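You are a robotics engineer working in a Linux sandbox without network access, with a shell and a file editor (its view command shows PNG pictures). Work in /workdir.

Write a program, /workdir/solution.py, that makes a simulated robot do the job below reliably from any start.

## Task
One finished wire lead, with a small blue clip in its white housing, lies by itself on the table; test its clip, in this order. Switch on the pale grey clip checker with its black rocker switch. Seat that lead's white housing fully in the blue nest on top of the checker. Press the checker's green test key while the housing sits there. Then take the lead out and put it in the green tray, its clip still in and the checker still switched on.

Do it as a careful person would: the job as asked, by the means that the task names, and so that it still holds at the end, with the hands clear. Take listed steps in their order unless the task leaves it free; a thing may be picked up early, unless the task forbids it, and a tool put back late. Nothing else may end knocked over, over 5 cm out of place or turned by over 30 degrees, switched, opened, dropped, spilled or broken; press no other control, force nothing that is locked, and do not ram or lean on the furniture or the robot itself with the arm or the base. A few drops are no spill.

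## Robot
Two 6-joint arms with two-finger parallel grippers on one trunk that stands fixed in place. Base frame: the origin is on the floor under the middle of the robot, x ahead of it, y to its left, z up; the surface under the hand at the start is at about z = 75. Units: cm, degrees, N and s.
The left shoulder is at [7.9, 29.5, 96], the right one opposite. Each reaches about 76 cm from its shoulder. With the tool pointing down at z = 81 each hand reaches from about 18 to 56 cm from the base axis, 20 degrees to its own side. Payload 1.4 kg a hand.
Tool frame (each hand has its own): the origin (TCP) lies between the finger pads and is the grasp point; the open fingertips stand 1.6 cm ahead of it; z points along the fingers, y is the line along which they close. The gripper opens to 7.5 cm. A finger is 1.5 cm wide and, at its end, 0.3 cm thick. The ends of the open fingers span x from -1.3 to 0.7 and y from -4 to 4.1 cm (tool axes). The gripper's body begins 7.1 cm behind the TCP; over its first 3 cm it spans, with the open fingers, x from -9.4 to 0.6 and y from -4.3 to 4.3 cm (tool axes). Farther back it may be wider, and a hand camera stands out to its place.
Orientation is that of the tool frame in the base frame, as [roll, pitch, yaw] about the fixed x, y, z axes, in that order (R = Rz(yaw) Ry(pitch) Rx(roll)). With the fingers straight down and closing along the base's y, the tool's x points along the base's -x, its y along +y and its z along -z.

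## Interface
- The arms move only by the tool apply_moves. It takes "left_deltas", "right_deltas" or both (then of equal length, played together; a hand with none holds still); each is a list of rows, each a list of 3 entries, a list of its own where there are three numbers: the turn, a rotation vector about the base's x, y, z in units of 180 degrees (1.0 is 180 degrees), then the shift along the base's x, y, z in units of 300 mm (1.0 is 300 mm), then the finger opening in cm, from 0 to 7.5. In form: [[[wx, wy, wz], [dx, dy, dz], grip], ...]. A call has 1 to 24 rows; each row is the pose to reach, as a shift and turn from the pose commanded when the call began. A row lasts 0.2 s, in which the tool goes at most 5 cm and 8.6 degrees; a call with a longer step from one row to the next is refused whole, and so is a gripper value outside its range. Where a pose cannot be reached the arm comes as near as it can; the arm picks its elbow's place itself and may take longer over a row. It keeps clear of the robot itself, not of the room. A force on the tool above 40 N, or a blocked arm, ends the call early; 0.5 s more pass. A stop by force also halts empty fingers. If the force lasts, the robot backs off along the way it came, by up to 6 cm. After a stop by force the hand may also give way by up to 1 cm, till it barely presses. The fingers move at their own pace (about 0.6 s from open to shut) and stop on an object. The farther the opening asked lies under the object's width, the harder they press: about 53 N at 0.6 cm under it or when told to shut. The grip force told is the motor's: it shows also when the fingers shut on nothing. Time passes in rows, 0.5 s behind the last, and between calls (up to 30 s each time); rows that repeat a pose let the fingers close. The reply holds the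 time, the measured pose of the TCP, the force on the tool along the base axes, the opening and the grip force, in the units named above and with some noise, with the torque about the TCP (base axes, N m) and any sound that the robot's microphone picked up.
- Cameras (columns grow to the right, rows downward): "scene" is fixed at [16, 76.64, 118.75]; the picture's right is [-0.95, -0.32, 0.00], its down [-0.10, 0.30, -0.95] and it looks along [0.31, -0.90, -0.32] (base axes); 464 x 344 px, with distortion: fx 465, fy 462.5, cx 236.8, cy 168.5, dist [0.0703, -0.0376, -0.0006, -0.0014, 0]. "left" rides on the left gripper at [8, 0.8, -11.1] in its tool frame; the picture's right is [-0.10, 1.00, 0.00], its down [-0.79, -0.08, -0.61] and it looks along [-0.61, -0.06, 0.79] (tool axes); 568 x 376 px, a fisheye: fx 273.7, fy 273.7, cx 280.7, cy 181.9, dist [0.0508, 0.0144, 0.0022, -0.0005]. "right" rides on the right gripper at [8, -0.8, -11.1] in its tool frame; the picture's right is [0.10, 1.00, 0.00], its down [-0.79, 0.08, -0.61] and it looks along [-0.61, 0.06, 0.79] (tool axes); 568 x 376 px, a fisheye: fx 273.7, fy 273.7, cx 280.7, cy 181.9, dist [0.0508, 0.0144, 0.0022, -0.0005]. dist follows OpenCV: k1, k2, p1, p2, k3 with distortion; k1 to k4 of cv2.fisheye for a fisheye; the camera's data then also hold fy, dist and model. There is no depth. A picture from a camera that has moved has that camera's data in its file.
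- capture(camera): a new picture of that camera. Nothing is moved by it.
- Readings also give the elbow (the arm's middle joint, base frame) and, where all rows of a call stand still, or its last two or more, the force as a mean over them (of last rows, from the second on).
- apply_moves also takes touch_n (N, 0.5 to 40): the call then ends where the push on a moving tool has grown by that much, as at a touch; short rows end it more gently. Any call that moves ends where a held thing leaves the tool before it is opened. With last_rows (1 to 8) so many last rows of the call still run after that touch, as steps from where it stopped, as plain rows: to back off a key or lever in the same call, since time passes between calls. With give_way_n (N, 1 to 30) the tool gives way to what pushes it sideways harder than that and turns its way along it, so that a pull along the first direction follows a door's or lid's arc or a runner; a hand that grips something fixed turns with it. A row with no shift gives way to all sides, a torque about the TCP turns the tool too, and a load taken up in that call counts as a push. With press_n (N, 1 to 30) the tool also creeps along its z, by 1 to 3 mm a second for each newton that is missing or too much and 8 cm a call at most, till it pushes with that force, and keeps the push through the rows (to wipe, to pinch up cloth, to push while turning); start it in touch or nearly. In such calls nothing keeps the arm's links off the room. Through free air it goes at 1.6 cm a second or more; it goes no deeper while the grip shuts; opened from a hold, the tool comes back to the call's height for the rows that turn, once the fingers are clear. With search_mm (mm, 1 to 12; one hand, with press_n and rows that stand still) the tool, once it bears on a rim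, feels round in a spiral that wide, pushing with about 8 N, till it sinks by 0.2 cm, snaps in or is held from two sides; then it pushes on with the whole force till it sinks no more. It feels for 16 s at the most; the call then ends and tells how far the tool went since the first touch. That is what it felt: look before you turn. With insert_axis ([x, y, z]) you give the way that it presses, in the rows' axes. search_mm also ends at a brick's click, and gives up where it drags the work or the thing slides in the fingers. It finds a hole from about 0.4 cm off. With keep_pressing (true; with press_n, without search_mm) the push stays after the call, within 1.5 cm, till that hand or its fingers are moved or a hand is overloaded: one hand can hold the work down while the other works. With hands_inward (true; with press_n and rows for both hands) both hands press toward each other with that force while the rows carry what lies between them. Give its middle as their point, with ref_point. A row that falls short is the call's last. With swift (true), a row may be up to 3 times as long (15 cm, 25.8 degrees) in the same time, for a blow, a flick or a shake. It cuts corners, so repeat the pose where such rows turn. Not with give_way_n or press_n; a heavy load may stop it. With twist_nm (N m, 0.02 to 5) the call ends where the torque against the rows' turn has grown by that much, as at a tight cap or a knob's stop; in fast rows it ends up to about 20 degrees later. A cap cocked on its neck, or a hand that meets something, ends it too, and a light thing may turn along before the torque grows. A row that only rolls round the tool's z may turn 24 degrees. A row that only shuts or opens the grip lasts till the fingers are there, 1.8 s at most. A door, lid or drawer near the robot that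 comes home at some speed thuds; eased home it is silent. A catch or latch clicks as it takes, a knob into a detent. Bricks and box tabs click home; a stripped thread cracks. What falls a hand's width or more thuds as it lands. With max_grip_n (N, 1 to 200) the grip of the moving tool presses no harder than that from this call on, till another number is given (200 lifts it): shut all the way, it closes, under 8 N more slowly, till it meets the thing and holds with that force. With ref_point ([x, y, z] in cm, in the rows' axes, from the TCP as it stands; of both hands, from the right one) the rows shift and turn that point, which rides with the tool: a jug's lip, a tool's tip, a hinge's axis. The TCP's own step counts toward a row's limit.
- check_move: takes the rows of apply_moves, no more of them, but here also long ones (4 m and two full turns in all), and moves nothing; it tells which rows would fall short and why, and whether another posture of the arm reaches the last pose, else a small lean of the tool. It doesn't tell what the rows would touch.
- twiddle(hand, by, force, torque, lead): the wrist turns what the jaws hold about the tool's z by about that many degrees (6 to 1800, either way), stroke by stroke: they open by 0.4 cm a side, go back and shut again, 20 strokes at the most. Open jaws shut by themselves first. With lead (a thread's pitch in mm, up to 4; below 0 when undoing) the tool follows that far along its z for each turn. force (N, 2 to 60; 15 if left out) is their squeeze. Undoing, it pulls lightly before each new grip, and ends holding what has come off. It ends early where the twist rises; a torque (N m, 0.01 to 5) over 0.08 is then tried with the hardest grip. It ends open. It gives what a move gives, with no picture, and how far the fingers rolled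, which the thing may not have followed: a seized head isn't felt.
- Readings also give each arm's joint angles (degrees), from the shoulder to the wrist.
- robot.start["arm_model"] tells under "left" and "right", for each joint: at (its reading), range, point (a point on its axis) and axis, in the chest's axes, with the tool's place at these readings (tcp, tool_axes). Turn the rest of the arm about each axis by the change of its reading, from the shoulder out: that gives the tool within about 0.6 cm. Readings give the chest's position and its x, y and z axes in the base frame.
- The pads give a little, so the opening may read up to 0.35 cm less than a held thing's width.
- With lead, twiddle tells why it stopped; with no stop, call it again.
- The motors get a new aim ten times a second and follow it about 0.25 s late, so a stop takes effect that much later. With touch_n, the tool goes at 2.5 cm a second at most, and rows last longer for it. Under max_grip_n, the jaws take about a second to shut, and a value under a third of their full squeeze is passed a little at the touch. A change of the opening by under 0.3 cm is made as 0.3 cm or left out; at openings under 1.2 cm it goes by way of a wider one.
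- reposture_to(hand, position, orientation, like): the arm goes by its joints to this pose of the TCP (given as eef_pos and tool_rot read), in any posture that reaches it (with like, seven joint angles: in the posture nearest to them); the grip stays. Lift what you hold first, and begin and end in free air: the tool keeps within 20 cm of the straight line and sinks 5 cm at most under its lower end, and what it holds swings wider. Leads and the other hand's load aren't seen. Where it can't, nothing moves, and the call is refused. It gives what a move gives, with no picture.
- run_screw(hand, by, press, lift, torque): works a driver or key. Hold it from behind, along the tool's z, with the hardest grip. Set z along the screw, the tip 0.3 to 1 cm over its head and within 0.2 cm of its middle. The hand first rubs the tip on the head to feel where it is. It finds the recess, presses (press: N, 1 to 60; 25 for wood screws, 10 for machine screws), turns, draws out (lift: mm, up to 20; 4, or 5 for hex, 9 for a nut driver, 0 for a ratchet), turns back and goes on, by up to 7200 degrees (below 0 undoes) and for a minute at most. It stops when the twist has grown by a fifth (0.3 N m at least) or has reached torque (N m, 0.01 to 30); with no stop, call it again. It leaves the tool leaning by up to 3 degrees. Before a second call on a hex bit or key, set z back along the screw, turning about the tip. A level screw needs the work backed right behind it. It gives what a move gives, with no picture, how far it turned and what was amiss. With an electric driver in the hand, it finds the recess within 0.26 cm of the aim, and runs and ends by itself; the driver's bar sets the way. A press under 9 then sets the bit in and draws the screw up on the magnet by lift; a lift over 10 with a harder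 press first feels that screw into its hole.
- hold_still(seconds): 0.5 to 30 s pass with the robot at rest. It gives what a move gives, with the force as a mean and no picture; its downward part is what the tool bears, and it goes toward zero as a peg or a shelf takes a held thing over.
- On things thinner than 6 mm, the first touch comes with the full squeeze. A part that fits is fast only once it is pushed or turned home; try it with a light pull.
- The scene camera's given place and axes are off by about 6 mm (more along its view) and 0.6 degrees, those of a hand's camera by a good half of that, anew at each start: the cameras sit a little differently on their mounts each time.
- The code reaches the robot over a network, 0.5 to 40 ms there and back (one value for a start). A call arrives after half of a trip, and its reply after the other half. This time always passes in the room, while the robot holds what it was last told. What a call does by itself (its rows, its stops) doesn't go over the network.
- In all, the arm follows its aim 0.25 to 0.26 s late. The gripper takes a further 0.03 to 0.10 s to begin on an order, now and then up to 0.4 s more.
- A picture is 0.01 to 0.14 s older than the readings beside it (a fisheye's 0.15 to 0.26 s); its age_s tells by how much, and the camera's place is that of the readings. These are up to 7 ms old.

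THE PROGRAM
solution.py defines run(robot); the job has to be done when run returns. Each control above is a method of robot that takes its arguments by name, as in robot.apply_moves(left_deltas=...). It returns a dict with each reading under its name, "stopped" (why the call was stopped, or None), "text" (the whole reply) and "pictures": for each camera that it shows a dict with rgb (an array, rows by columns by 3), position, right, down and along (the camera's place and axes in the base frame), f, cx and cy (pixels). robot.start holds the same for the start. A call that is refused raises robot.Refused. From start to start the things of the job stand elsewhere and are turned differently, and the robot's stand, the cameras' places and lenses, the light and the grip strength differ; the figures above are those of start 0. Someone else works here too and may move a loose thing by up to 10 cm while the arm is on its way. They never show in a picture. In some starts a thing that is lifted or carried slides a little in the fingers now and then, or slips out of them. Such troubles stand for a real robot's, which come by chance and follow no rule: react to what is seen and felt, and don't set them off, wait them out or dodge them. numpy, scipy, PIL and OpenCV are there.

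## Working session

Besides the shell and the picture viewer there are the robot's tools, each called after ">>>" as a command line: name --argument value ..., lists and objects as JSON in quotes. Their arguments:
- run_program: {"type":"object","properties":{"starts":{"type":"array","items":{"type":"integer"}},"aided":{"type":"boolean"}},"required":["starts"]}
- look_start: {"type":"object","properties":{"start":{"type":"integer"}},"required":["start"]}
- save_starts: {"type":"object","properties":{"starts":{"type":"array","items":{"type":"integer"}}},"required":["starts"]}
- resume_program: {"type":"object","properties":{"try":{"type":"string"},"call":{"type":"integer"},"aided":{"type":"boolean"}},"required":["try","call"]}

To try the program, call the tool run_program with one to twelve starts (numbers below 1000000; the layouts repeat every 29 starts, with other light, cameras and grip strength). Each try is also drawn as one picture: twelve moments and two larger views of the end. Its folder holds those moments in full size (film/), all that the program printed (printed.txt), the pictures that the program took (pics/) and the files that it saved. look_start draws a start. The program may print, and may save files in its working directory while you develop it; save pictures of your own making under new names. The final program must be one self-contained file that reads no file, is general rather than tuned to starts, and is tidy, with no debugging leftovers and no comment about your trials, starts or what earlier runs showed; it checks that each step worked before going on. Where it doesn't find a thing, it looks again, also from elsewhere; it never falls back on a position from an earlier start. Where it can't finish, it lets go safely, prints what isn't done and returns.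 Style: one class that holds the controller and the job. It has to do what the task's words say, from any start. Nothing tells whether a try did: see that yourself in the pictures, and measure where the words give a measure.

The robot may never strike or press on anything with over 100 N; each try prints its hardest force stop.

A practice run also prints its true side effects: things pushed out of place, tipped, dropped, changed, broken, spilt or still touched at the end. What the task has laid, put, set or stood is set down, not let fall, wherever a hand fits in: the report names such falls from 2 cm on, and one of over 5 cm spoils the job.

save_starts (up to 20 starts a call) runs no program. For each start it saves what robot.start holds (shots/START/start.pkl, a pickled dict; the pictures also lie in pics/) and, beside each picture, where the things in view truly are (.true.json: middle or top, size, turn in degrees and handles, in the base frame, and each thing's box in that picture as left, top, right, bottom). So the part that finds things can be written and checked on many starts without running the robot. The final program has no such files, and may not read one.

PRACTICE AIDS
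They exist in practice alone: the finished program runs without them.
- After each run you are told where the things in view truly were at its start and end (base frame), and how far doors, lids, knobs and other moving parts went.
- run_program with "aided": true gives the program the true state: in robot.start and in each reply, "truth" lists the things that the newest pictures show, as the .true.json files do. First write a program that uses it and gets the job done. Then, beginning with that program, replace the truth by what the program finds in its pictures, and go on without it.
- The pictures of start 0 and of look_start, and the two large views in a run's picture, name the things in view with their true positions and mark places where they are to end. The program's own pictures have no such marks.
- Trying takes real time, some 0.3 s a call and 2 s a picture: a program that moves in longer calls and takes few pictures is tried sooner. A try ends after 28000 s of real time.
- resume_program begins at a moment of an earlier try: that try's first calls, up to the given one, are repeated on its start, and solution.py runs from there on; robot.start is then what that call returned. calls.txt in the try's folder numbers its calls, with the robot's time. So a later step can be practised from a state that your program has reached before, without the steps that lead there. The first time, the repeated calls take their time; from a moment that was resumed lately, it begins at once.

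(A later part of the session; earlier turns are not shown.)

```bash
cd /workdir && ls && wc -l dev/*.py && cat dev/core.py
```

```text
build.py
crop.py
dev
dry.py
endpics.py
fits.py
kin.py
mont.py
pics
plot.py
pv.py
runs
shots
solution.py
start0
summ.py
tab.py
   121 dev/ba.py
    35 dev/base0.py
    79 dev/base1.py
    17 dev/cal.py
    22 dev/cal2.py
    23 dev/cal3.py
   661 dev/core.py
   590 dev/core_v1.py
    21 dev/dry.py
    25 dev/e1.py
    17 dev/e2.py
    19 dev/e3.py
    19 dev/e4.py
    12 dev/e5.py
    19 dev/e6.py
    22 dev/e7.py
    21 dev/e8.py
    39 dev/fing.py
     2 dev/full.py
   470 dev/job.py
   239 dev/job_v1.py
    20 dev/replay.py
    16 dev/t_a.py
     6 dev/t_b.py
     7 dev/t_c.py
    11 dev/t_chk.py
    11 dev/t_col.py
    26 dev/t_k.py
    19 dev/t_k2.py
    17 dev/t_kp.py
    24 dev/t_lay.py
    29 dev/t_lead.py
    13 dev/t_plan.py
    17 dev/t_r3.py
    21 dev/t_reach.py
    42 dev/t_sim.py
    11 dev/t_st.py
    18 dev/t_top.py
    17 dev/t_wire.py
    84 dev/tail.py
    29 dev/util.py
    20 dev/v0.py
  2931 total
"""Tests the clip of the lone wire lead in the clip checker, then lays the lead in the green tray.

Units are cm and degrees. A pose is a 4 x 4 matrix. The housing's frame has x toward its nose and y across its
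width. The checker's frame has its origin in the middle of the nest's mouth, z up and the test key toward -x.
"""
from itertools import product
from types import SimpleNamespace

import cv2
import numpy as np
from scipy.optimize import least_squares
from scipy.spatial.transform import Rotation

HANDS = ("left", "right")
TABLE = 75.0
TABLE_AREA = np.array([15, -40]), np.array([80, 40])
SEARCH_PLACES = [(x, y) for x in (58, 38) for y in (0, 18, -18)]

HOUSING = np.array([1.2, 0.55, 0.4])  # half sizes, as for all boxes below
BODY_AT, BODY = np.array([0, 0, -0.06]), np.array([1.2, 0.55, 0.34])  # the housing without its latch
CLIP_AT, CLIP = np.array([-1.325, 0, 0.1]), np.array([0.125, 0.42, 0.17])
NOSE, WIRE_END = np.array([1.2, 0, 0]), np.array([-13.8, 1.4, 0])
TRAY, TRAY_WALL, TRAY_FLOOR = np.array([8.3, 4.25, 1.3]), 0.25, -0.9
NEST_HEIGHT, NEST_DEPTH, DECK = 5.7, 1.3, -1.645
NEST, MOUTH = np.array([1.49, 1.59, -DECK / 2]), np.array([0.475, 0.615])
CASE_AT, CASE = np.array([-1.22, -3.16, (DECK - NEST_HEIGHT) / 2]), np.array([4.97, 6.46, (DECK + NEST_HEIGHT) / 2])
KEY_TOP, KEY_RADIUS = np.array([-3.9, -3.2, -0.8]), 0.8
ROCKER_AT, ROCKER, ROCKER_TILT = np.array([-3.9, 0.61, DECK]), np.array([0.684, 1.087, 0.537]), 12.0
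LAMPS = {"no clip": (-1.75, -5.0, -1.57), "pass": (-0.28, -5.0, -1.57), "power": (1.19, -5.0, -1.57)}
LAMP_RADIUS = 0.3

TIP_Z, TIP_FRONT, TIP_BACK = 1.6, 0.59, -0.52  # the end of a finger, in the tool's frame
WRIST_TO_TCP, WRIST_LINK, FOREARM_BEND = np.array([4.4, 0.0, 16.63]), 7.4, 13.76
HULL = np.array([(x, y, z) for x, z in ((0.6, 1.6), (0.6, -7.1), (-9.4, -7.1)) for y in (-4.4, 4.4)]
                + [(9.5, 0, -10), (9.5, 0, -12.3)])  # corners of the open gripper and of its camera
FINGERTIP = np.array([TIP_FRONT, 0, TIP_Z])
WIDE_OPEN, AJAR = 7.5, 2.8
FINGERS = np.array([(x, side * (AJAR / 2 + 0.3 + 0.2 * back), TIP_Z - back) for back in range(7) for side in (-1, 1)
                    for x in (TIP_FRONT, TIP_BACK - 0.88 * back)])
PLAY = np.array([0.18, 0.7, 0.45, 0.4, 0.33, 0.3])  # degrees by which friction holds each joint short of its aim
STIFFNESS = np.array([8000, 8000, 8000, 1000, 1000, 1000])  # of the joints, in N cm a radian
JOINTS = [0, 1, 3, 4, 5, 6]  # the third of the seven readings belongs to no joint
X, Y, Z = np.eye(3)


# ---------------------------------------------------------------- geometry

def unit(v):
    return v / np.linalg.norm(v, axis=-1, keepdims=True)


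def turn(axis, degrees):
    """The rotation matrix about the x (0), y (1) or z (2) axis."""
    c, s = np.cos(np.radians(degrees)), np.sin(np.radians(degrees))
    i, j = (axis + 1) % 3, (axis + 2) % 3
    matrix = np.eye(3)
    matrix[i, i], matrix[i, j], matrix[j, i], matrix[j, j] = c, -s, s, c
    return matrix


def pose(position=(0, 0, 0), rotation=np.eye(3)):
    matrix = np.eye(4)
    matrix[:3, :3], matrix[:3, 3] = rotation, position
    return matrix


def inverse(frame):
    return pose(-frame[:3, 3] @ frame[:3, :3], frame[:3, :3].T)


def place(frame, points):
    return np.asarray(points, float) @ frame[:3, :3].T + frame[:3, 3]


def shifted(frame, shift):
    return pose(frame[:3, 3] + shift, frame[:3, :3])


def nudged(frame, step):
    """The frame after a shift (step[:3]) and a turn (step[3:]) along its own axes."""
    return frame @ pose(step[:3], cv2.Rodrigues(np.radians(step[3:]))[0])


def difference(frame, other):
    """The step that nudges one frame into the other."""
    between = inverse(frame) @ other
    return np.r_[between[:3, 3], Rotation.from_matrix(between[:3, :3]).as_rotvec(degrees=True)]


def heading(vector):
    return np.degrees(np.arctan2(vector[1], vector[0]))


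def level(frame, height):
    return pose((*frame[:2, 3], height), turn(2, heading(frame[:3, 0])))


def first(results):
    return next((result for result in results if result is not None), None)


def facing(tilt, yaw):
    """The tool's rotation when it is raised from straight down by tilt, toward yaw, its camera underneath."""
    return turn(2, yaw) @ turn(1, 180 - tilt)


# ---------------------------------------------------------------- kinematics

def read_arm(start, hand):
    """An arm's build and state. Its offsets, shift and mount stand for the errors of its readings."""
    model = start["arm_model"][hand]
    points = np.array(model["point"]) + start["chest position"]
    arm = SimpleNamespace(
        name=hand, side=1 if hand == "left" else -1, base=np.r_[points[0, :2], points[1, 2]],
        shoulder=np.linalg.norm(points[1, :2] - points[0, :2]), upper=np.linalg.norm(points[3] - points[1]),
        fore=np.linalg.norm(points[4] - points[3]), limits=np.array(model["range"])[JOINTS],
        offsets=np.zeros(6), shift=np.zeros(3), mount=read_mount(start, hand), mount_share=0.0,
        opening=start[hand + "_gripper_width"], grip=WIDE_OPEN, load=np.zeros(6), held=None, parked=False)
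    arm.q = arm.aim = read_joints(arm, start)
    return arm


def forward(arm, q):
    pitches = np.radians([q[1], q[1] + q[2] - FOREARM_BEND, q[1] + q[2] + q[3]])
    links = np.array([arm.upper, arm.fore, WRIST_LINK])
    swing = turn(2, -arm.side * q[0])
    wrist = swing @ [arm.shoulder + links @ np.sin(pitches), 0, links @ np.cos(pitches)]
    rotation = swing @ turn(1, q[1] + q[2] + q[3]) @ turn(0, arm.side * (90 - q[4])) @ turn(2, -arm.side * q[5])
    return pose(arm.base + wrist + rotation @ WRIST_TO_TCP, rotation)


def backward(arm, tool):
    """The joint angles for a pose of the tool; NaN where the arm is too short."""
    wrist = place(tool, -WRIST_TO_TCP) - arm.base
    swing = heading(wrist)
    m = turn(2, -swing) @ tool[:3, :3]
    pitch = np.arctan2(m[0, 2], m[2, 2]) % (2 * np.pi)
    lean, roll = np.degrees([np.arcsin(np.clip(-m[1, 2], -1, 1)), np.arctan2(m[1, 0], m[1, 1])])
    out = np.hypot(*wrist[:2]) - arm.shoulder - WRIST_LINK * np.sin(pitch)
    up = wrist[2] - WRIST_LINK * np.cos(pitch)
    cosine = (out ** 2 + up ** 2 - arm.upper ** 2 - arm.fore ** 2) / (2 * arm.upper * arm.fore)
    if abs(cosine) > 1:
        return np.full(6, np.nan)
    bend = np.arccos(cosine)
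    shoulder = np.degrees(np.arctan2(out, up) - np.arctan2(arm.fore * np.sin(bend), arm.upper + arm.fore * cosine))
    elbow = np.degrees(bend) + FOREARM_BEND
    return np.array([-arm.side * swing, shoulder, elbow, np.degrees(pitch) - shoulder - elbow,
                     90 - arm.side * lean, -arm.side * roll])


def tool_pose(arm, q):
    """Where the tool truly is at these readings."""
    return shifted(forward(arm, q + arm.offsets), arm.shift)


def joints_for(arm, tool):
    return backward(arm, shifted(tool, -arm.shift)) - arm.offsets


def jacobian(arm, q, point=(0, 0, 0)):
    """Shift of a point of the tool and turn of the tool, along the base's axes, for a degree of each joint."""
    tool = forward(arm, q) @ pose(point)
    steps = np.array([difference(tool, forward(arm, q + 0.01 * joint) @ pose(point)) for joint in np.eye(6)]) / 0.01
    return np.kron(np.eye(2), tool[:3, :3]) @ steps.T


def read_joints(arm, reply):
    """The joint angles, which are read to a tenth of a degree, made finer by the reading of the tool's place."""
    q = np.array(reply[arm.name + "_joint angles"])[JOINTS]
    slopes = jacobian(arm, q)[:3]
    miss = reply[arm.name + "_eef_pos"] - forward(arm, q)[:3, 3]
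    return q + slopes.T @ np.linalg.solve(slopes @ slopes.T + 0.2 * np.eye(3), miss)


def lowest(tool):
    return place(tool, HULL)[:, 2].min()


def joint_room(arm, q):
    """Degrees left to the nearest joint limit or to a stretched elbow; below zero where q cannot be taken."""
    if np.isnan(q).any():
        return -1.0
    return min((q - arm.limits[:, 0]).min(), (arm.limits[:, 1] - q).min(), (q[2] - FOREARM_BEND - 8) / 2)


# ---------------------------------------------------------------- cameras

def read_tool(reply, hand):
    return pose(reply[hand + "_eef_pos"], Rotation.from_euler("xyz", reply[hand + "_tool_rot"], degrees=True).as_matrix())


def read_mount(start, hand):
    """The pose of a hand's camera on its gripper, as the robot gives it."""
    picture = start["pictures"][hand]
    u, _, w = np.linalg.svd(np.array([picture["right"], picture["down"], picture["along"]], float).T)
    return inverse(read_tool(start, hand)) @ pose(picture["position"], u @ w)


def read_view(picture, arm):
    """A hand camera's picture in linear and in log light, with its lens and the arm's state when it was taken."""
    linear = (np.asarray(picture["rgb"], np.float32) / 255) ** 2.2
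    return SimpleNamespace(
        linear=linear, log=np.log(cv2.GaussianBlur(linear, (0, 0), 0.8) + 0.004), size=np.array(linear.shape[1::-1]),
        focal=np.array([picture["f"], picture.get("fy", picture["f"])]), middle=np.array([picture["cx"], picture["cy"]]),
        lens=np.r_[np.asarray(picture["dist"], float)[::-1], 1.0], arm=arm, q=arm.q, opening=arm.opening)


def camera_pose(view):
    return tool_pose(view.arm, view.q) @ view.arm.mount


def project(view, points):
    """Pixels of points in the camera's frame."""
    radius = np.hypot(points[..., 0], points[..., 1]) + 1e-9
    theta = np.arctan2(radius, points[..., 2])
    scale = theta * np.polyval(view.lens, np.minimum(theta, 1.6) ** 2) / radius
    return points[..., :2] * scale[..., None] * view.focal + view.middle


def in_picture(view, pixels, margin=3):
    return np.all((pixels >= margin) & (pixels < view.size - margin), axis=-1)


def sample(image, pixels, how=cv2.INTER_LINEAR):
    return cv2.remap(image, pixels.astype(np.float32), None, how, borderMode=cv2.BORDER_REPLICATE)


def gripper_mask(view):
    """Where the camera's own gripper covers the picture."""
    mask = np.zeros(view.size[::-1], np.uint8)
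    half, to_camera = view.opening / 2, inverse(view.arm.mount)
    pieces = [[(x, y, z) for x in (-9, 1.2) for y in (-5.5, 0, 5.5) for z in (-6.0, -9)]]
    for side in (-1, 1):
        pieces.append([(x, side * (half + out), z) for x, out, z in (
            (0.7, -0.1, 1.7), (0.7, 0.45, 1.7), (-0.6, -0.1, 1.7), (-4.5, -0.1, -2.5), (-8, -0.1, -6),
            (0.8, -0.1, -6), (0.8, 2.2, -6))])
    for piece in pieces:
        cv2.fillConvexPoly(mask, cv2.convexHull(project(view, place(to_camera, piece)).round().astype(np.int32)), 1)
    mask[int(project(view, place(to_camera, [0, 0, -6.5]))[1]):] = 1
    return mask


def top_view(view, height, low, high, step):
    """The picture laid on a level plane: its points, their log colours and which of them the camera sees."""
    xs, ys = np.arange(low[0], high[0], step), np.arange(low[1], high[1], step)
    points = np.stack(np.broadcast_arrays(xs[None], ys[:, None], height), -1)
    pixels = project(view, place(inverse(camera_pose(view)), points))
    seen = in_picture(view, pixels) & (sample(gripper_mask(view), pixels, cv2.INTER_NEAREST) == 0)
    return points, sample(view.log, pixels), seen


# ---------------------------------------------------------------- outlines
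# An outline is what an eye sees of a thing's edges, in the thing's frame: an array of rows that hold a point, the
# outward direction there, and the mix of red, green and blue that grows in that direction, or ANY change of colour.

ANY = (0, 0, 0)


def outline(points, outward, mix):
    points = np.reshape(points, (-1, 3))
    return np.hstack([points, np.reshape(outward, (-1, 3)), np.tile(np.asarray(mix, float), (len(points), 1))])


def edge_outline(eye, start, end, inside, mix, count, span=(0.15, 0.85)):
    start, end = np.asarray(start, float), np.asarray(end, float)
    points = start + np.linspace(*span, count)[:, None] * (end - start)
    outward = unit(np.cross(end - start, points - eye))
    return outline(points, outward * np.sign(((points - inside) * outward).sum(1))[:, None], mix)


def box_outline(eye, frame, half, bevel, mix, count, standing=False):
    """The silhouette of a box with rounded edges; a standing box has sharp edges at its foot."""
    eye, parts = place(inverse(frame), eye), [np.zeros((0, 9))]
    for along, sign_a, sign_b in product(range(3), (-1, 1), (-1, 1)):
        a, b = (along + 1) % 3, (along + 2) % 3
        if (sign_a * eye[a] > half[a]) == (sign_b * eye[b] > half[b]):
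            continue
        corner = np.zeros(3)
        corner[[a, b]] = sign_a, sign_b
        radius = 0 if standing and corner[2] < 0 else bevel
        middle, reach = corner * (half - radius), np.eye(3)[along] * (half[along] - bevel)
        part = edge_outline(eye, middle - reach, middle + reach, middle - corner, mix, count, (0.1, 0.9))
        parts.append(outline(place(frame, part[:, :3] + radius * part[:, 3:6]), part[:, 3:6] @ frame[:3, :3].T, mix))
    return np.vstack(parts)


def face_outline(eye, half, height, mix, counts):
    """The four edges of a level rectangle."""
    corners = [(sx * half[0], sy * half[1], height) for sx, sy in ((1, -1), (1, 1), (-1, 1), (-1, -1))]
    return np.vstack([edge_outline(eye, corners[i], corners[(i + 1) % 4], height * Z, mix, counts[i % 2], (0.2, 0.8))
                      for i in range(4)])


def key_outline(eye):
    parts = []
    for side, height, bevel in ((0, KEY_TOP[2], 0.12), (180, DECK, 0.0)):
        around = np.radians(heading(KEY_TOP - eye) + side + np.linspace(-77, 77, 10))
        radial = np.c_[np.cos(around), np.sin(around), 0 * around]
        points = np.r_[KEY_TOP[:2], height - bevel] + (KEY_RADIUS - bevel) * radial
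        outward = unit(np.cross(np.cross(Z, radial), points - eye))
        outward *= np.sign((outward * (radial + (Z if bevel else -Z))).sum(1))[:, None]
        parts.append(outline(points + bevel * outward, outward, (1, 0, 0)))
    return np.vstack(parts)


def lamp_outline(eye, middle):
    across = unit(np.cross(middle - eye, Z))
    around = np.linspace(0, 2 * np.pi, 8, endpoint=False)[:, None]
    outward = np.cos(around) * across + np.sin(around) * np.cross(unit(middle - eye), across)
< truncated lines 372-439 >
...est[1]


def find_edges(view, edges, pixels, normals, reach):
    """Along each normal, the offset of the steepest rise, and whether there is a clear one."""
    steps = np.arange(-reach - 1, reach + 1.01, 0.25)
    line = pixels[:, None] + steps[:, None] * normals[:, None]
    colours = sum(sample(view.linear, line + k * (normals[:, ::-1] * (1, -1))[:, None], cv2.INTER_CUBIC) for k in (-1, 0, 1))
    inner, outer = colours[:, :len(steps) // 3].mean(1) + 0.01, colours[:, -len(steps) // 3:].mean(1) + 0.01
    mix = np.where(edges[:, 6:].any(1, keepdims=True), edges[:, 6:], unit((outer - inner + 1e-6) / (outer + inner) ** 2))
    profile = (colours * mix[:, None]).sum(2)
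    hue = mix.sum(1) == 0  # such an edge is not to be mistaken for a shadow's
    profile[hue] /= colours[hue].sum(2) + 0.1
    rise = profile[:, 4:] - profile[:, :-4]
    rows, peak = np.arange(len(edges)), rise[:, 2:-2].argmax(1) + 2
    before, top, after = rise[rows, peak - 2], rise[rows, peak], rise[rows, peak + 2]
    offsets = steps[peak + 2] + 0.25 * (after - before) / np.maximum(2 * top - before - after, 1e-6)
    return offsets, (top >= np.maximum(before, after)) & (top > 0.05 * np.abs(profile).mean(1) + 0.002)


def fit_outline(sights, guess, spread, reaches, prior=None, masked=True):
    """Fits a thing's pose to its edges in one or more pictures.

    Each sight holds a view, the pose of the common frame in its camera, and the thing's outline as a function of the
    eye. spread says how far the pose may lie from the prior. Gives the pose, its covariance and the share of the
    outline that was found."""
    frame, prior, stiffness = guess, guess if prior is None else prior, np.diag(1 / np.square(spread))
    information, share = stiffness, 0.0
    for reach in reaches:
        found, total = [], 0
        for view, to_camera, shape in sights:
            in_camera = to_camera @ frame
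            edges, pixels, normals = draw_outline(view, in_camera, shape(inverse(in_camera)[:3, 3]), masked)
            if len(edges):
                offsets, clear = find_edges(view, edges, pixels, normals, reach)
                found.append((view, to_camera, edges[clear, :3], (pixels + offsets[:, None] * normals)[clear], normals[clear]))
                total += len(edges)
        if total < 8:
            break

        def misses(trial):
            return np.concatenate([((project(view, place(to_camera @ trial, points)) - targets) * normals).sum(1)
                                   for view, to_camera, points, targets, normals in found])

        for _ in range(3):
            miss = misses(frame)
            slopes = np.array([misses(nudged(frame, 1e-3 * axis)) - miss for axis in np.eye(6)]) / 1e-3
            weights = (1 + (miss / (0.35 * reach)) ** 2) ** -2 / 0.5 ** 2
            information = (slopes * weights) @ slopes.T + stiffness
            frame = nudged(frame, np.linalg.solve(information, stiffness @ difference(frame, prior) - slopes @ (weights * miss)))
        share = np.sum(np.abs(misses(frame)) < 0.7) / total
    return SimpleNamespace(pose=frame, covariance=np.linalg.inv(information), share=share)


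def fit_standing(view, guess, shape, reach, yaws, play, reaches):
    """Fits a thing that stands level near the guess, its height uncertain by play. Gives its pose and its share."""
    camera = camera_pose(view)
    start = camera @ match_outline(view, inverse(camera) @ guess, shape, reach, yaws=yaws)
    sight = start[:3, 3] - camera[:3, 3]
    start = shifted(start, sight * (guess[2, 3] - start[2, 3]) / sight[2])
    fit = fit_outline([(view, inverse(camera), shape)], start, [2, 2, play, 0.4, 0.4, 12], reaches)
    return level(fit.pose, fit.pose[2, 3]), fit.share


def fit_mount(view, mount):
    """Where the camera truly sits on its gripper, from the fingertips in its picture."""
    def shape(eye):
        return finger_outline(eye, view.opening)

    rough = match_outline(view, inverse(mount), shape, 20, depths=(-0.8, -0.4, 0, 0.4, 0.8), masked=False)
    fit = fit_outline([(view, np.eye(4), shape)], rough, [0.5] * 3 + [0.01, 0.01, 0.2], (3, 2, 1.5), masked=False)
    return inverse(fit.pose), fit.share


# ---------------------------------------------------------------- finding things

def grid(xs, ys):
    return np.array(list(product(xs, ys)), float)


def match_pattern(view, height, area, step, contrasts, yaws, needed=1.0):
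    """Scores a pattern at every place of a level plane; gives the places, the best scores and their yaws.

    A contrast holds points inside, points outside, and the mix of log colours by which they differ by about 1. The
    weakest contrast counts. Of each set of points the needed share must be in view."""
    points, colours, seen = top_view(view, height, *area, step)
    pad = int(max(np.linalg.norm(np.vstack(c[:2]), axis=1).max() for c in contrasts) / step) + 2
    maps = [np.pad(np.where(seen, colours @ np.float32(mix) + 1j, 0).astype(np.complex64), pad) for *_, mix in contrasts]
    best, best_yaw = np.zeros(seen.shape), np.zeros(seen.shape)
    for yaw in yaws:
        def mean(image, spots):
            cells = pad + np.rint(spots @ turn(2, yaw)[:2, :2].T / step).astype(int)
            total = sum(image[row:row + seen.shape[0], col:col + seen.shape[1]] for col, row in cells)
            return total.real / np.where(total.imag >= needed * len(spots), total.imag, np.nan)

        score = np.min([mean(image, inside) - mean(image, outside) for image, (inside, outside, _) in zip(maps, contrasts)], 0)
        best_yaw[score > best] = yaw
        best = np.fmax(best, score)
    return points, best, best_yaw


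def peaks(points, scores, yaws, least, apart, count):
    """The level poses at the highest scores."""
    scores = scores.copy()
    for _ in range(count):
        at = np.unravel_index(scores.argmax(), scores.shape)
        if scores[at] < least:
            return
        scores[np.linalg.norm(points - points[at], axis=2) < apart] = 0
        yield pose(points[at], turn(2, yaws[at]))


def around(point, reach):
    return point[:2] - reach, point[:2] + reach


def fit_checker(view, guess, lit, rough):
    """The checker's pose in the camera, from a rough or a close guess in the base frame; None if it isn't there."""
    def shape(eye):
        return checker_outline(eye, lit)

    start = inverse(camera_pose(view)) @ guess
    depths = np.linalg.norm(start[:3, 3]) * np.array((-0.08, -0.04, 0, 0.04, 0.08) if rough else (-0.02, 0, 0.02))
    start = match_outline(view, start, shape, 18 if rough else 10, depths, range(-20, 21, 5) if rough else (0,))
    fit = fit_outline([(view, np.eye(4), shape)], start, [2] * 3 + [5] * 3, (4, 3, 2, 1.5))
    return fit if fit.share > 0.6 else None


def lit_lamps(view, checker):
    """The lamps that are not darker than the deck beside them."""
    to_camera = inverse(camera_pose(view)) @ checker
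    lamps = np.array(list(LAMPS.values())) + 0.12 * Z
    own, deck = (sample(view.log, project(view, place(to_camera, points))[None])[0].max(1) for points in (lamps, lamps + 1.2 * Y))
    return {name for name, light in zip(LAMPS, own) if light > np.median(deck) - 0.1}


def spot_checker(view, area):
    """Rough poses at which a green key and a blue nest stand on a pale deck."""
    key, nest = grid([KEY_TOP[0]], [KEY_TOP[1]]), grid((-0.8, 0.8), (-0.8, 0.8))
    deck = np.array([(-3.9, -1.5), (-3.9, -4.9), (-1.9, -3.2), (0.5, -3.4), (-4.5, -7)])
    contrasts = [(key, deck, (-0.8, 0.8, 0)), (nest, deck, (-1, 0, 1)), (deck, nest, (0.7, 0, 0))]
    found = match_pattern(view, TABLE + NEST_HEIGHT - 0.7, area, 0.3, contrasts, range(0, 360, 10))
    return [shifted(spot, 0.7 * Z) for spot in peaks(*found, 0.4, 3, 3)]


def spot_housings(view, area, height):
    """Rough poses of white housings that lie by themselves; their noses may point either way."""
    body = grid((-0.7, 0, 0.7), [0])
    beside = [grid((-0.7, 0, 0.7), [y]) for y in (-1.3, 1.3)] + [grid([x], (-0.4, 0.4)) for x in (-2.1, 2.1)]
    contrasts = [(body, side, (0, 0, 1)) for side in beside] + [(body, np.vstack(beside[:2]), (-1, 0.5, 1))]
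    points, scores, yaws = match_pattern(view, height, area, 0.15, contrasts, range(0, 180, 10))
    _, colours, seen = top_view(view, height, *area, 0.15)
    blue, tint = colours[..., 2], colours[..., 2] - colours[..., 0]
    for spot in peaks(points, scores, yaws, 0.4, 2, 6):
        distance = np.linalg.norm(points - spot[:3, 3], axis=2)
        own = distance < 0.4
        white = seen & (blue > blue[own].mean() - 0.5) & (abs(tint - tint[own].mean()) < 0.3)
        if white[(distance > 2.2) & (distance < 4)].mean() < 0.03:
            yield spot


def housing_outline(eye):
    """The housing's silhouette and its rear edge; from the latch's side also the clip, which the wires hide below."""
    body = box_outline(eye, pose(BODY_AT), BODY, 0.02, ANY, 10)
    corners = BODY_AT + BODY * [(-1, side * 0.8, np.sign(eye[2])) for side in (-1, 1)]
    rear = edge_outline(eye, *corners, corners.mean(0) + X, (-1, 0, 1) if eye[2] > 0 else ANY, 10)
    clip = box_outline(eye, pose(CLIP_AT), CLIP, 0.02, (1, 0, -1), 6)
    clip = clip[~behind_box(eye, clip[:, :3], pose(BODY_AT), BODY) & (clip[:, 0] < -BODY[0] - 0.05) & (eye[2] > 0)]
    return np.vstack([body[body[:, 0] > 0.05 - BODY[0]], rear, clip])


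def colour_at(view, frame, points):
    """The mean log colour at points of a frame."""
    return sample(view.log, project(view, place(inverse(camera_pose(view)) @ frame, points))[None])[0].mean(0)


def fit_lying_housing(view, guess, reach, yaws=range(-20, 21, 5)):
    """The pose of a housing with a blue clip that lies near the guess; None if there is none."""
    housing, share = fit_standing(view, guess, housing_outline, reach, yaws, 0.05, (3, 2, 1.5))
    body, *clip = (colour_at(view, housing, [(x, y, 0.2) for y in (-0.2, 0, 0.2)]) @ (-1, 0, 1) for x in (0, -1.3, -1.45, -1.6))
    return housing if share > 0.35 and max(clip) > body + 0.25 else None


def fit_held_housing(view, guess, reach):
    """The pose of a housing that fingers hold near the guess; None if there is none."""
    to_camera = inverse(camera_pose(view))
    start = camera_pose(view) @ match_outline(view, to_camera @ guess, housing_outline, reach, masked=False)
    fit = fit_outline([(view, to_camera, housing_outline)], start, [0.5] * 3 + [1] * 3, (3, 2, 1.5), guess, masked=False)
    return fit.pose if fit.share > 0.4 else None


def tray_outline(eye):
    return box_outline(eye, np.eye(4), TRAY, 0.1, (1, -1, 0), 12)


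def fit_tray(view, guess):
    """The pose of the green tray's middle, if it stands near the guess."""
    tray, share = fit_standing(view, level(guess, TABLE + TRAY[2]), tray_outline, 24, range(-8, 9, 2), 0.1, (5, 3, 2))
    return tray if share > 0.3 else None


def find_tray(view):
    """The pose of the green tray's middle; None if too little of it is in view."""
    long, short, green = (-6, -3, 0, 3, 6), (-2.5, 0, 2.5), (-1, 1, 0)
    walls = [(grid(long, [3.2 * side]), grid(long, [6 * side]), green) for side in (-1, 1)]
    walls.append((grid((-7.2, 7.2), short), grid((-10, 10), short), green))
    spots = peaks(*match_pattern(view, TABLE + TRAY[2], TABLE_AREA, 0.3, walls, range(0, 180, 4), 0.5), 0.5, 5, 2)
    return first(fit_tray(view, spot) for spot in spots)


def holds_housing(view, tray):
    """Whether something white is seen through the tray's opening."""
    points, colours, seen = top_view(view, TABLE + 2 * TRAY[2], *around(tray[:3, 3], 10), 0.1)
    inside = seen & np.all(abs(place(inverse(tray), points)[..., :2]) < TRAY[:2] - 0.6, axis=2)
    white = inside & np.all(colours - np.median(colours[inside], axis=0) > (1.0, 0.3, 0.5), axis=2)
    return cv2.erode(white.astype(np.uint8), np.ones((6, 6))).any()


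# ---------------------------------------------------------------- grips, as poses of the tool on the housing

SEATED = pose((0, 0, HOUSING[0] - NEST_DEPTH), turn(1, 90))  # in the checker's frame: nose down, latch at its mark
LEAN = (7, 9)


def entering(side, corner, lean):
    """The housing's pose in the checker's frame as it leans, by a share of its full lean, on a corner of its nose.

    The corner's place counts from the corner of the mouth that it is to find."""
    signs = np.array([1, side, 1])
    tilt = turn(1, lean * LEAN[0]) @ turn(0, -side * lean * LEAN[1])
    return pose(signs * (np.r_[MOUTH, 0] + corner), tilt @ SEATED[:3, :3]) @ pose(-signs * HOUSING)


def grip_at(corner, rotation):
    """The tool's pose with the front corner of its fingertips at a point."""
    return pose(corner - rotation @ (TIP_FRONT, 0, TIP_Z), rotation)


def nose_grip(tilt):
    """On the nose half, from the latch's side."""
    return grip_at((0.2 + 0.65 * np.tan(np.radians(tilt)), 0, -HOUSING[2]), facing(tilt, 0))


def reversed_nose_grip(tilt):
    """On the nose half, from the latch's side, with the camera over the nose."""
    return grip_at((1.35, 0, -HOUSING[2]), facing(tilt, 180))


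def rear_grip(tilt=60):
    """On the rear end, from the side opposite the latch; with the nose down the tool is raised by tilt."""
    return grip_at((-0.35, 0, 0.25), turn(1, -90) @ facing(tilt, 0))


def layings():
    """Poses of the housing in the tray's frame with its nose on the floor and its wire rising, the flattest first."""
    def cost(option):
        rise, roll, skew, out, _ = option
        return rise + 80 * np.sin(np.radians(roll)) ** 2 - abs(skew) / 2 - 30 * out

    chord = turn(2, heading(NOSE - WIRE_END)).T
    options = product(range(0, 80, 5), range(-180, 180, 15), range(-14, 15, 7), (7.65, 6.8, 5.8), (0, 180))
    for rise, roll, skew, out, end in sorted(options, key=cost):
        housing = pose(rotation=turn(2, end + skew)) @ pose(out * X, turn(1, rise) @ turn(0, roll) @ chord) @ pose(-NOSE)
        yield shifted(housing, (TRAY_FLOOR + abs(housing[2, :3]) @ HOUSING - housing[2, 3]) * Z)


def clears_tray(tool):
    """Whether a gripper, given in the tray's frame, keeps off the tray's floor, walls and rim."""
    fingers = place(tool, FINGERS)
    inside = np.all(abs(fingers[:, :2]) < TRAY[:2] - TRAY_WALL - 0.4, axis=1) & (fingers[:, 2] > TRAY_FLOOR - 0.15)
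    return np.all(inside | (fingers[:, 2] > TRAY[2] + 0.5)) and place(tool, HULL[2:])[:, 2].min() > TRAY[2] + 1.5


def centred(held):
    """A housing's pose in the tool's frame once the fingers have squared it between them."""
    nose = unit(held[:3, 0] * (1, 0, 1))
    across = Y * np.sign(held[1, 1])
    return pose(held[:3, 3] * (1, 0, 1), np.c_[nose, across, np.cross(nose, across)])


def viewpoint(arm, target, distance, slant, yaw, roll=0):
    """The tool's pose from which its camera sees a point clear of the fingers; slant counts from straight down."""
    sight = facing(slant, yaw) @ turn(2, roll)
    rotation = sight @ turn(1, 22)
    return pose(target - distance * sight[:, 2] - rotation @ arm.mount[:3, 3], rotation)
```

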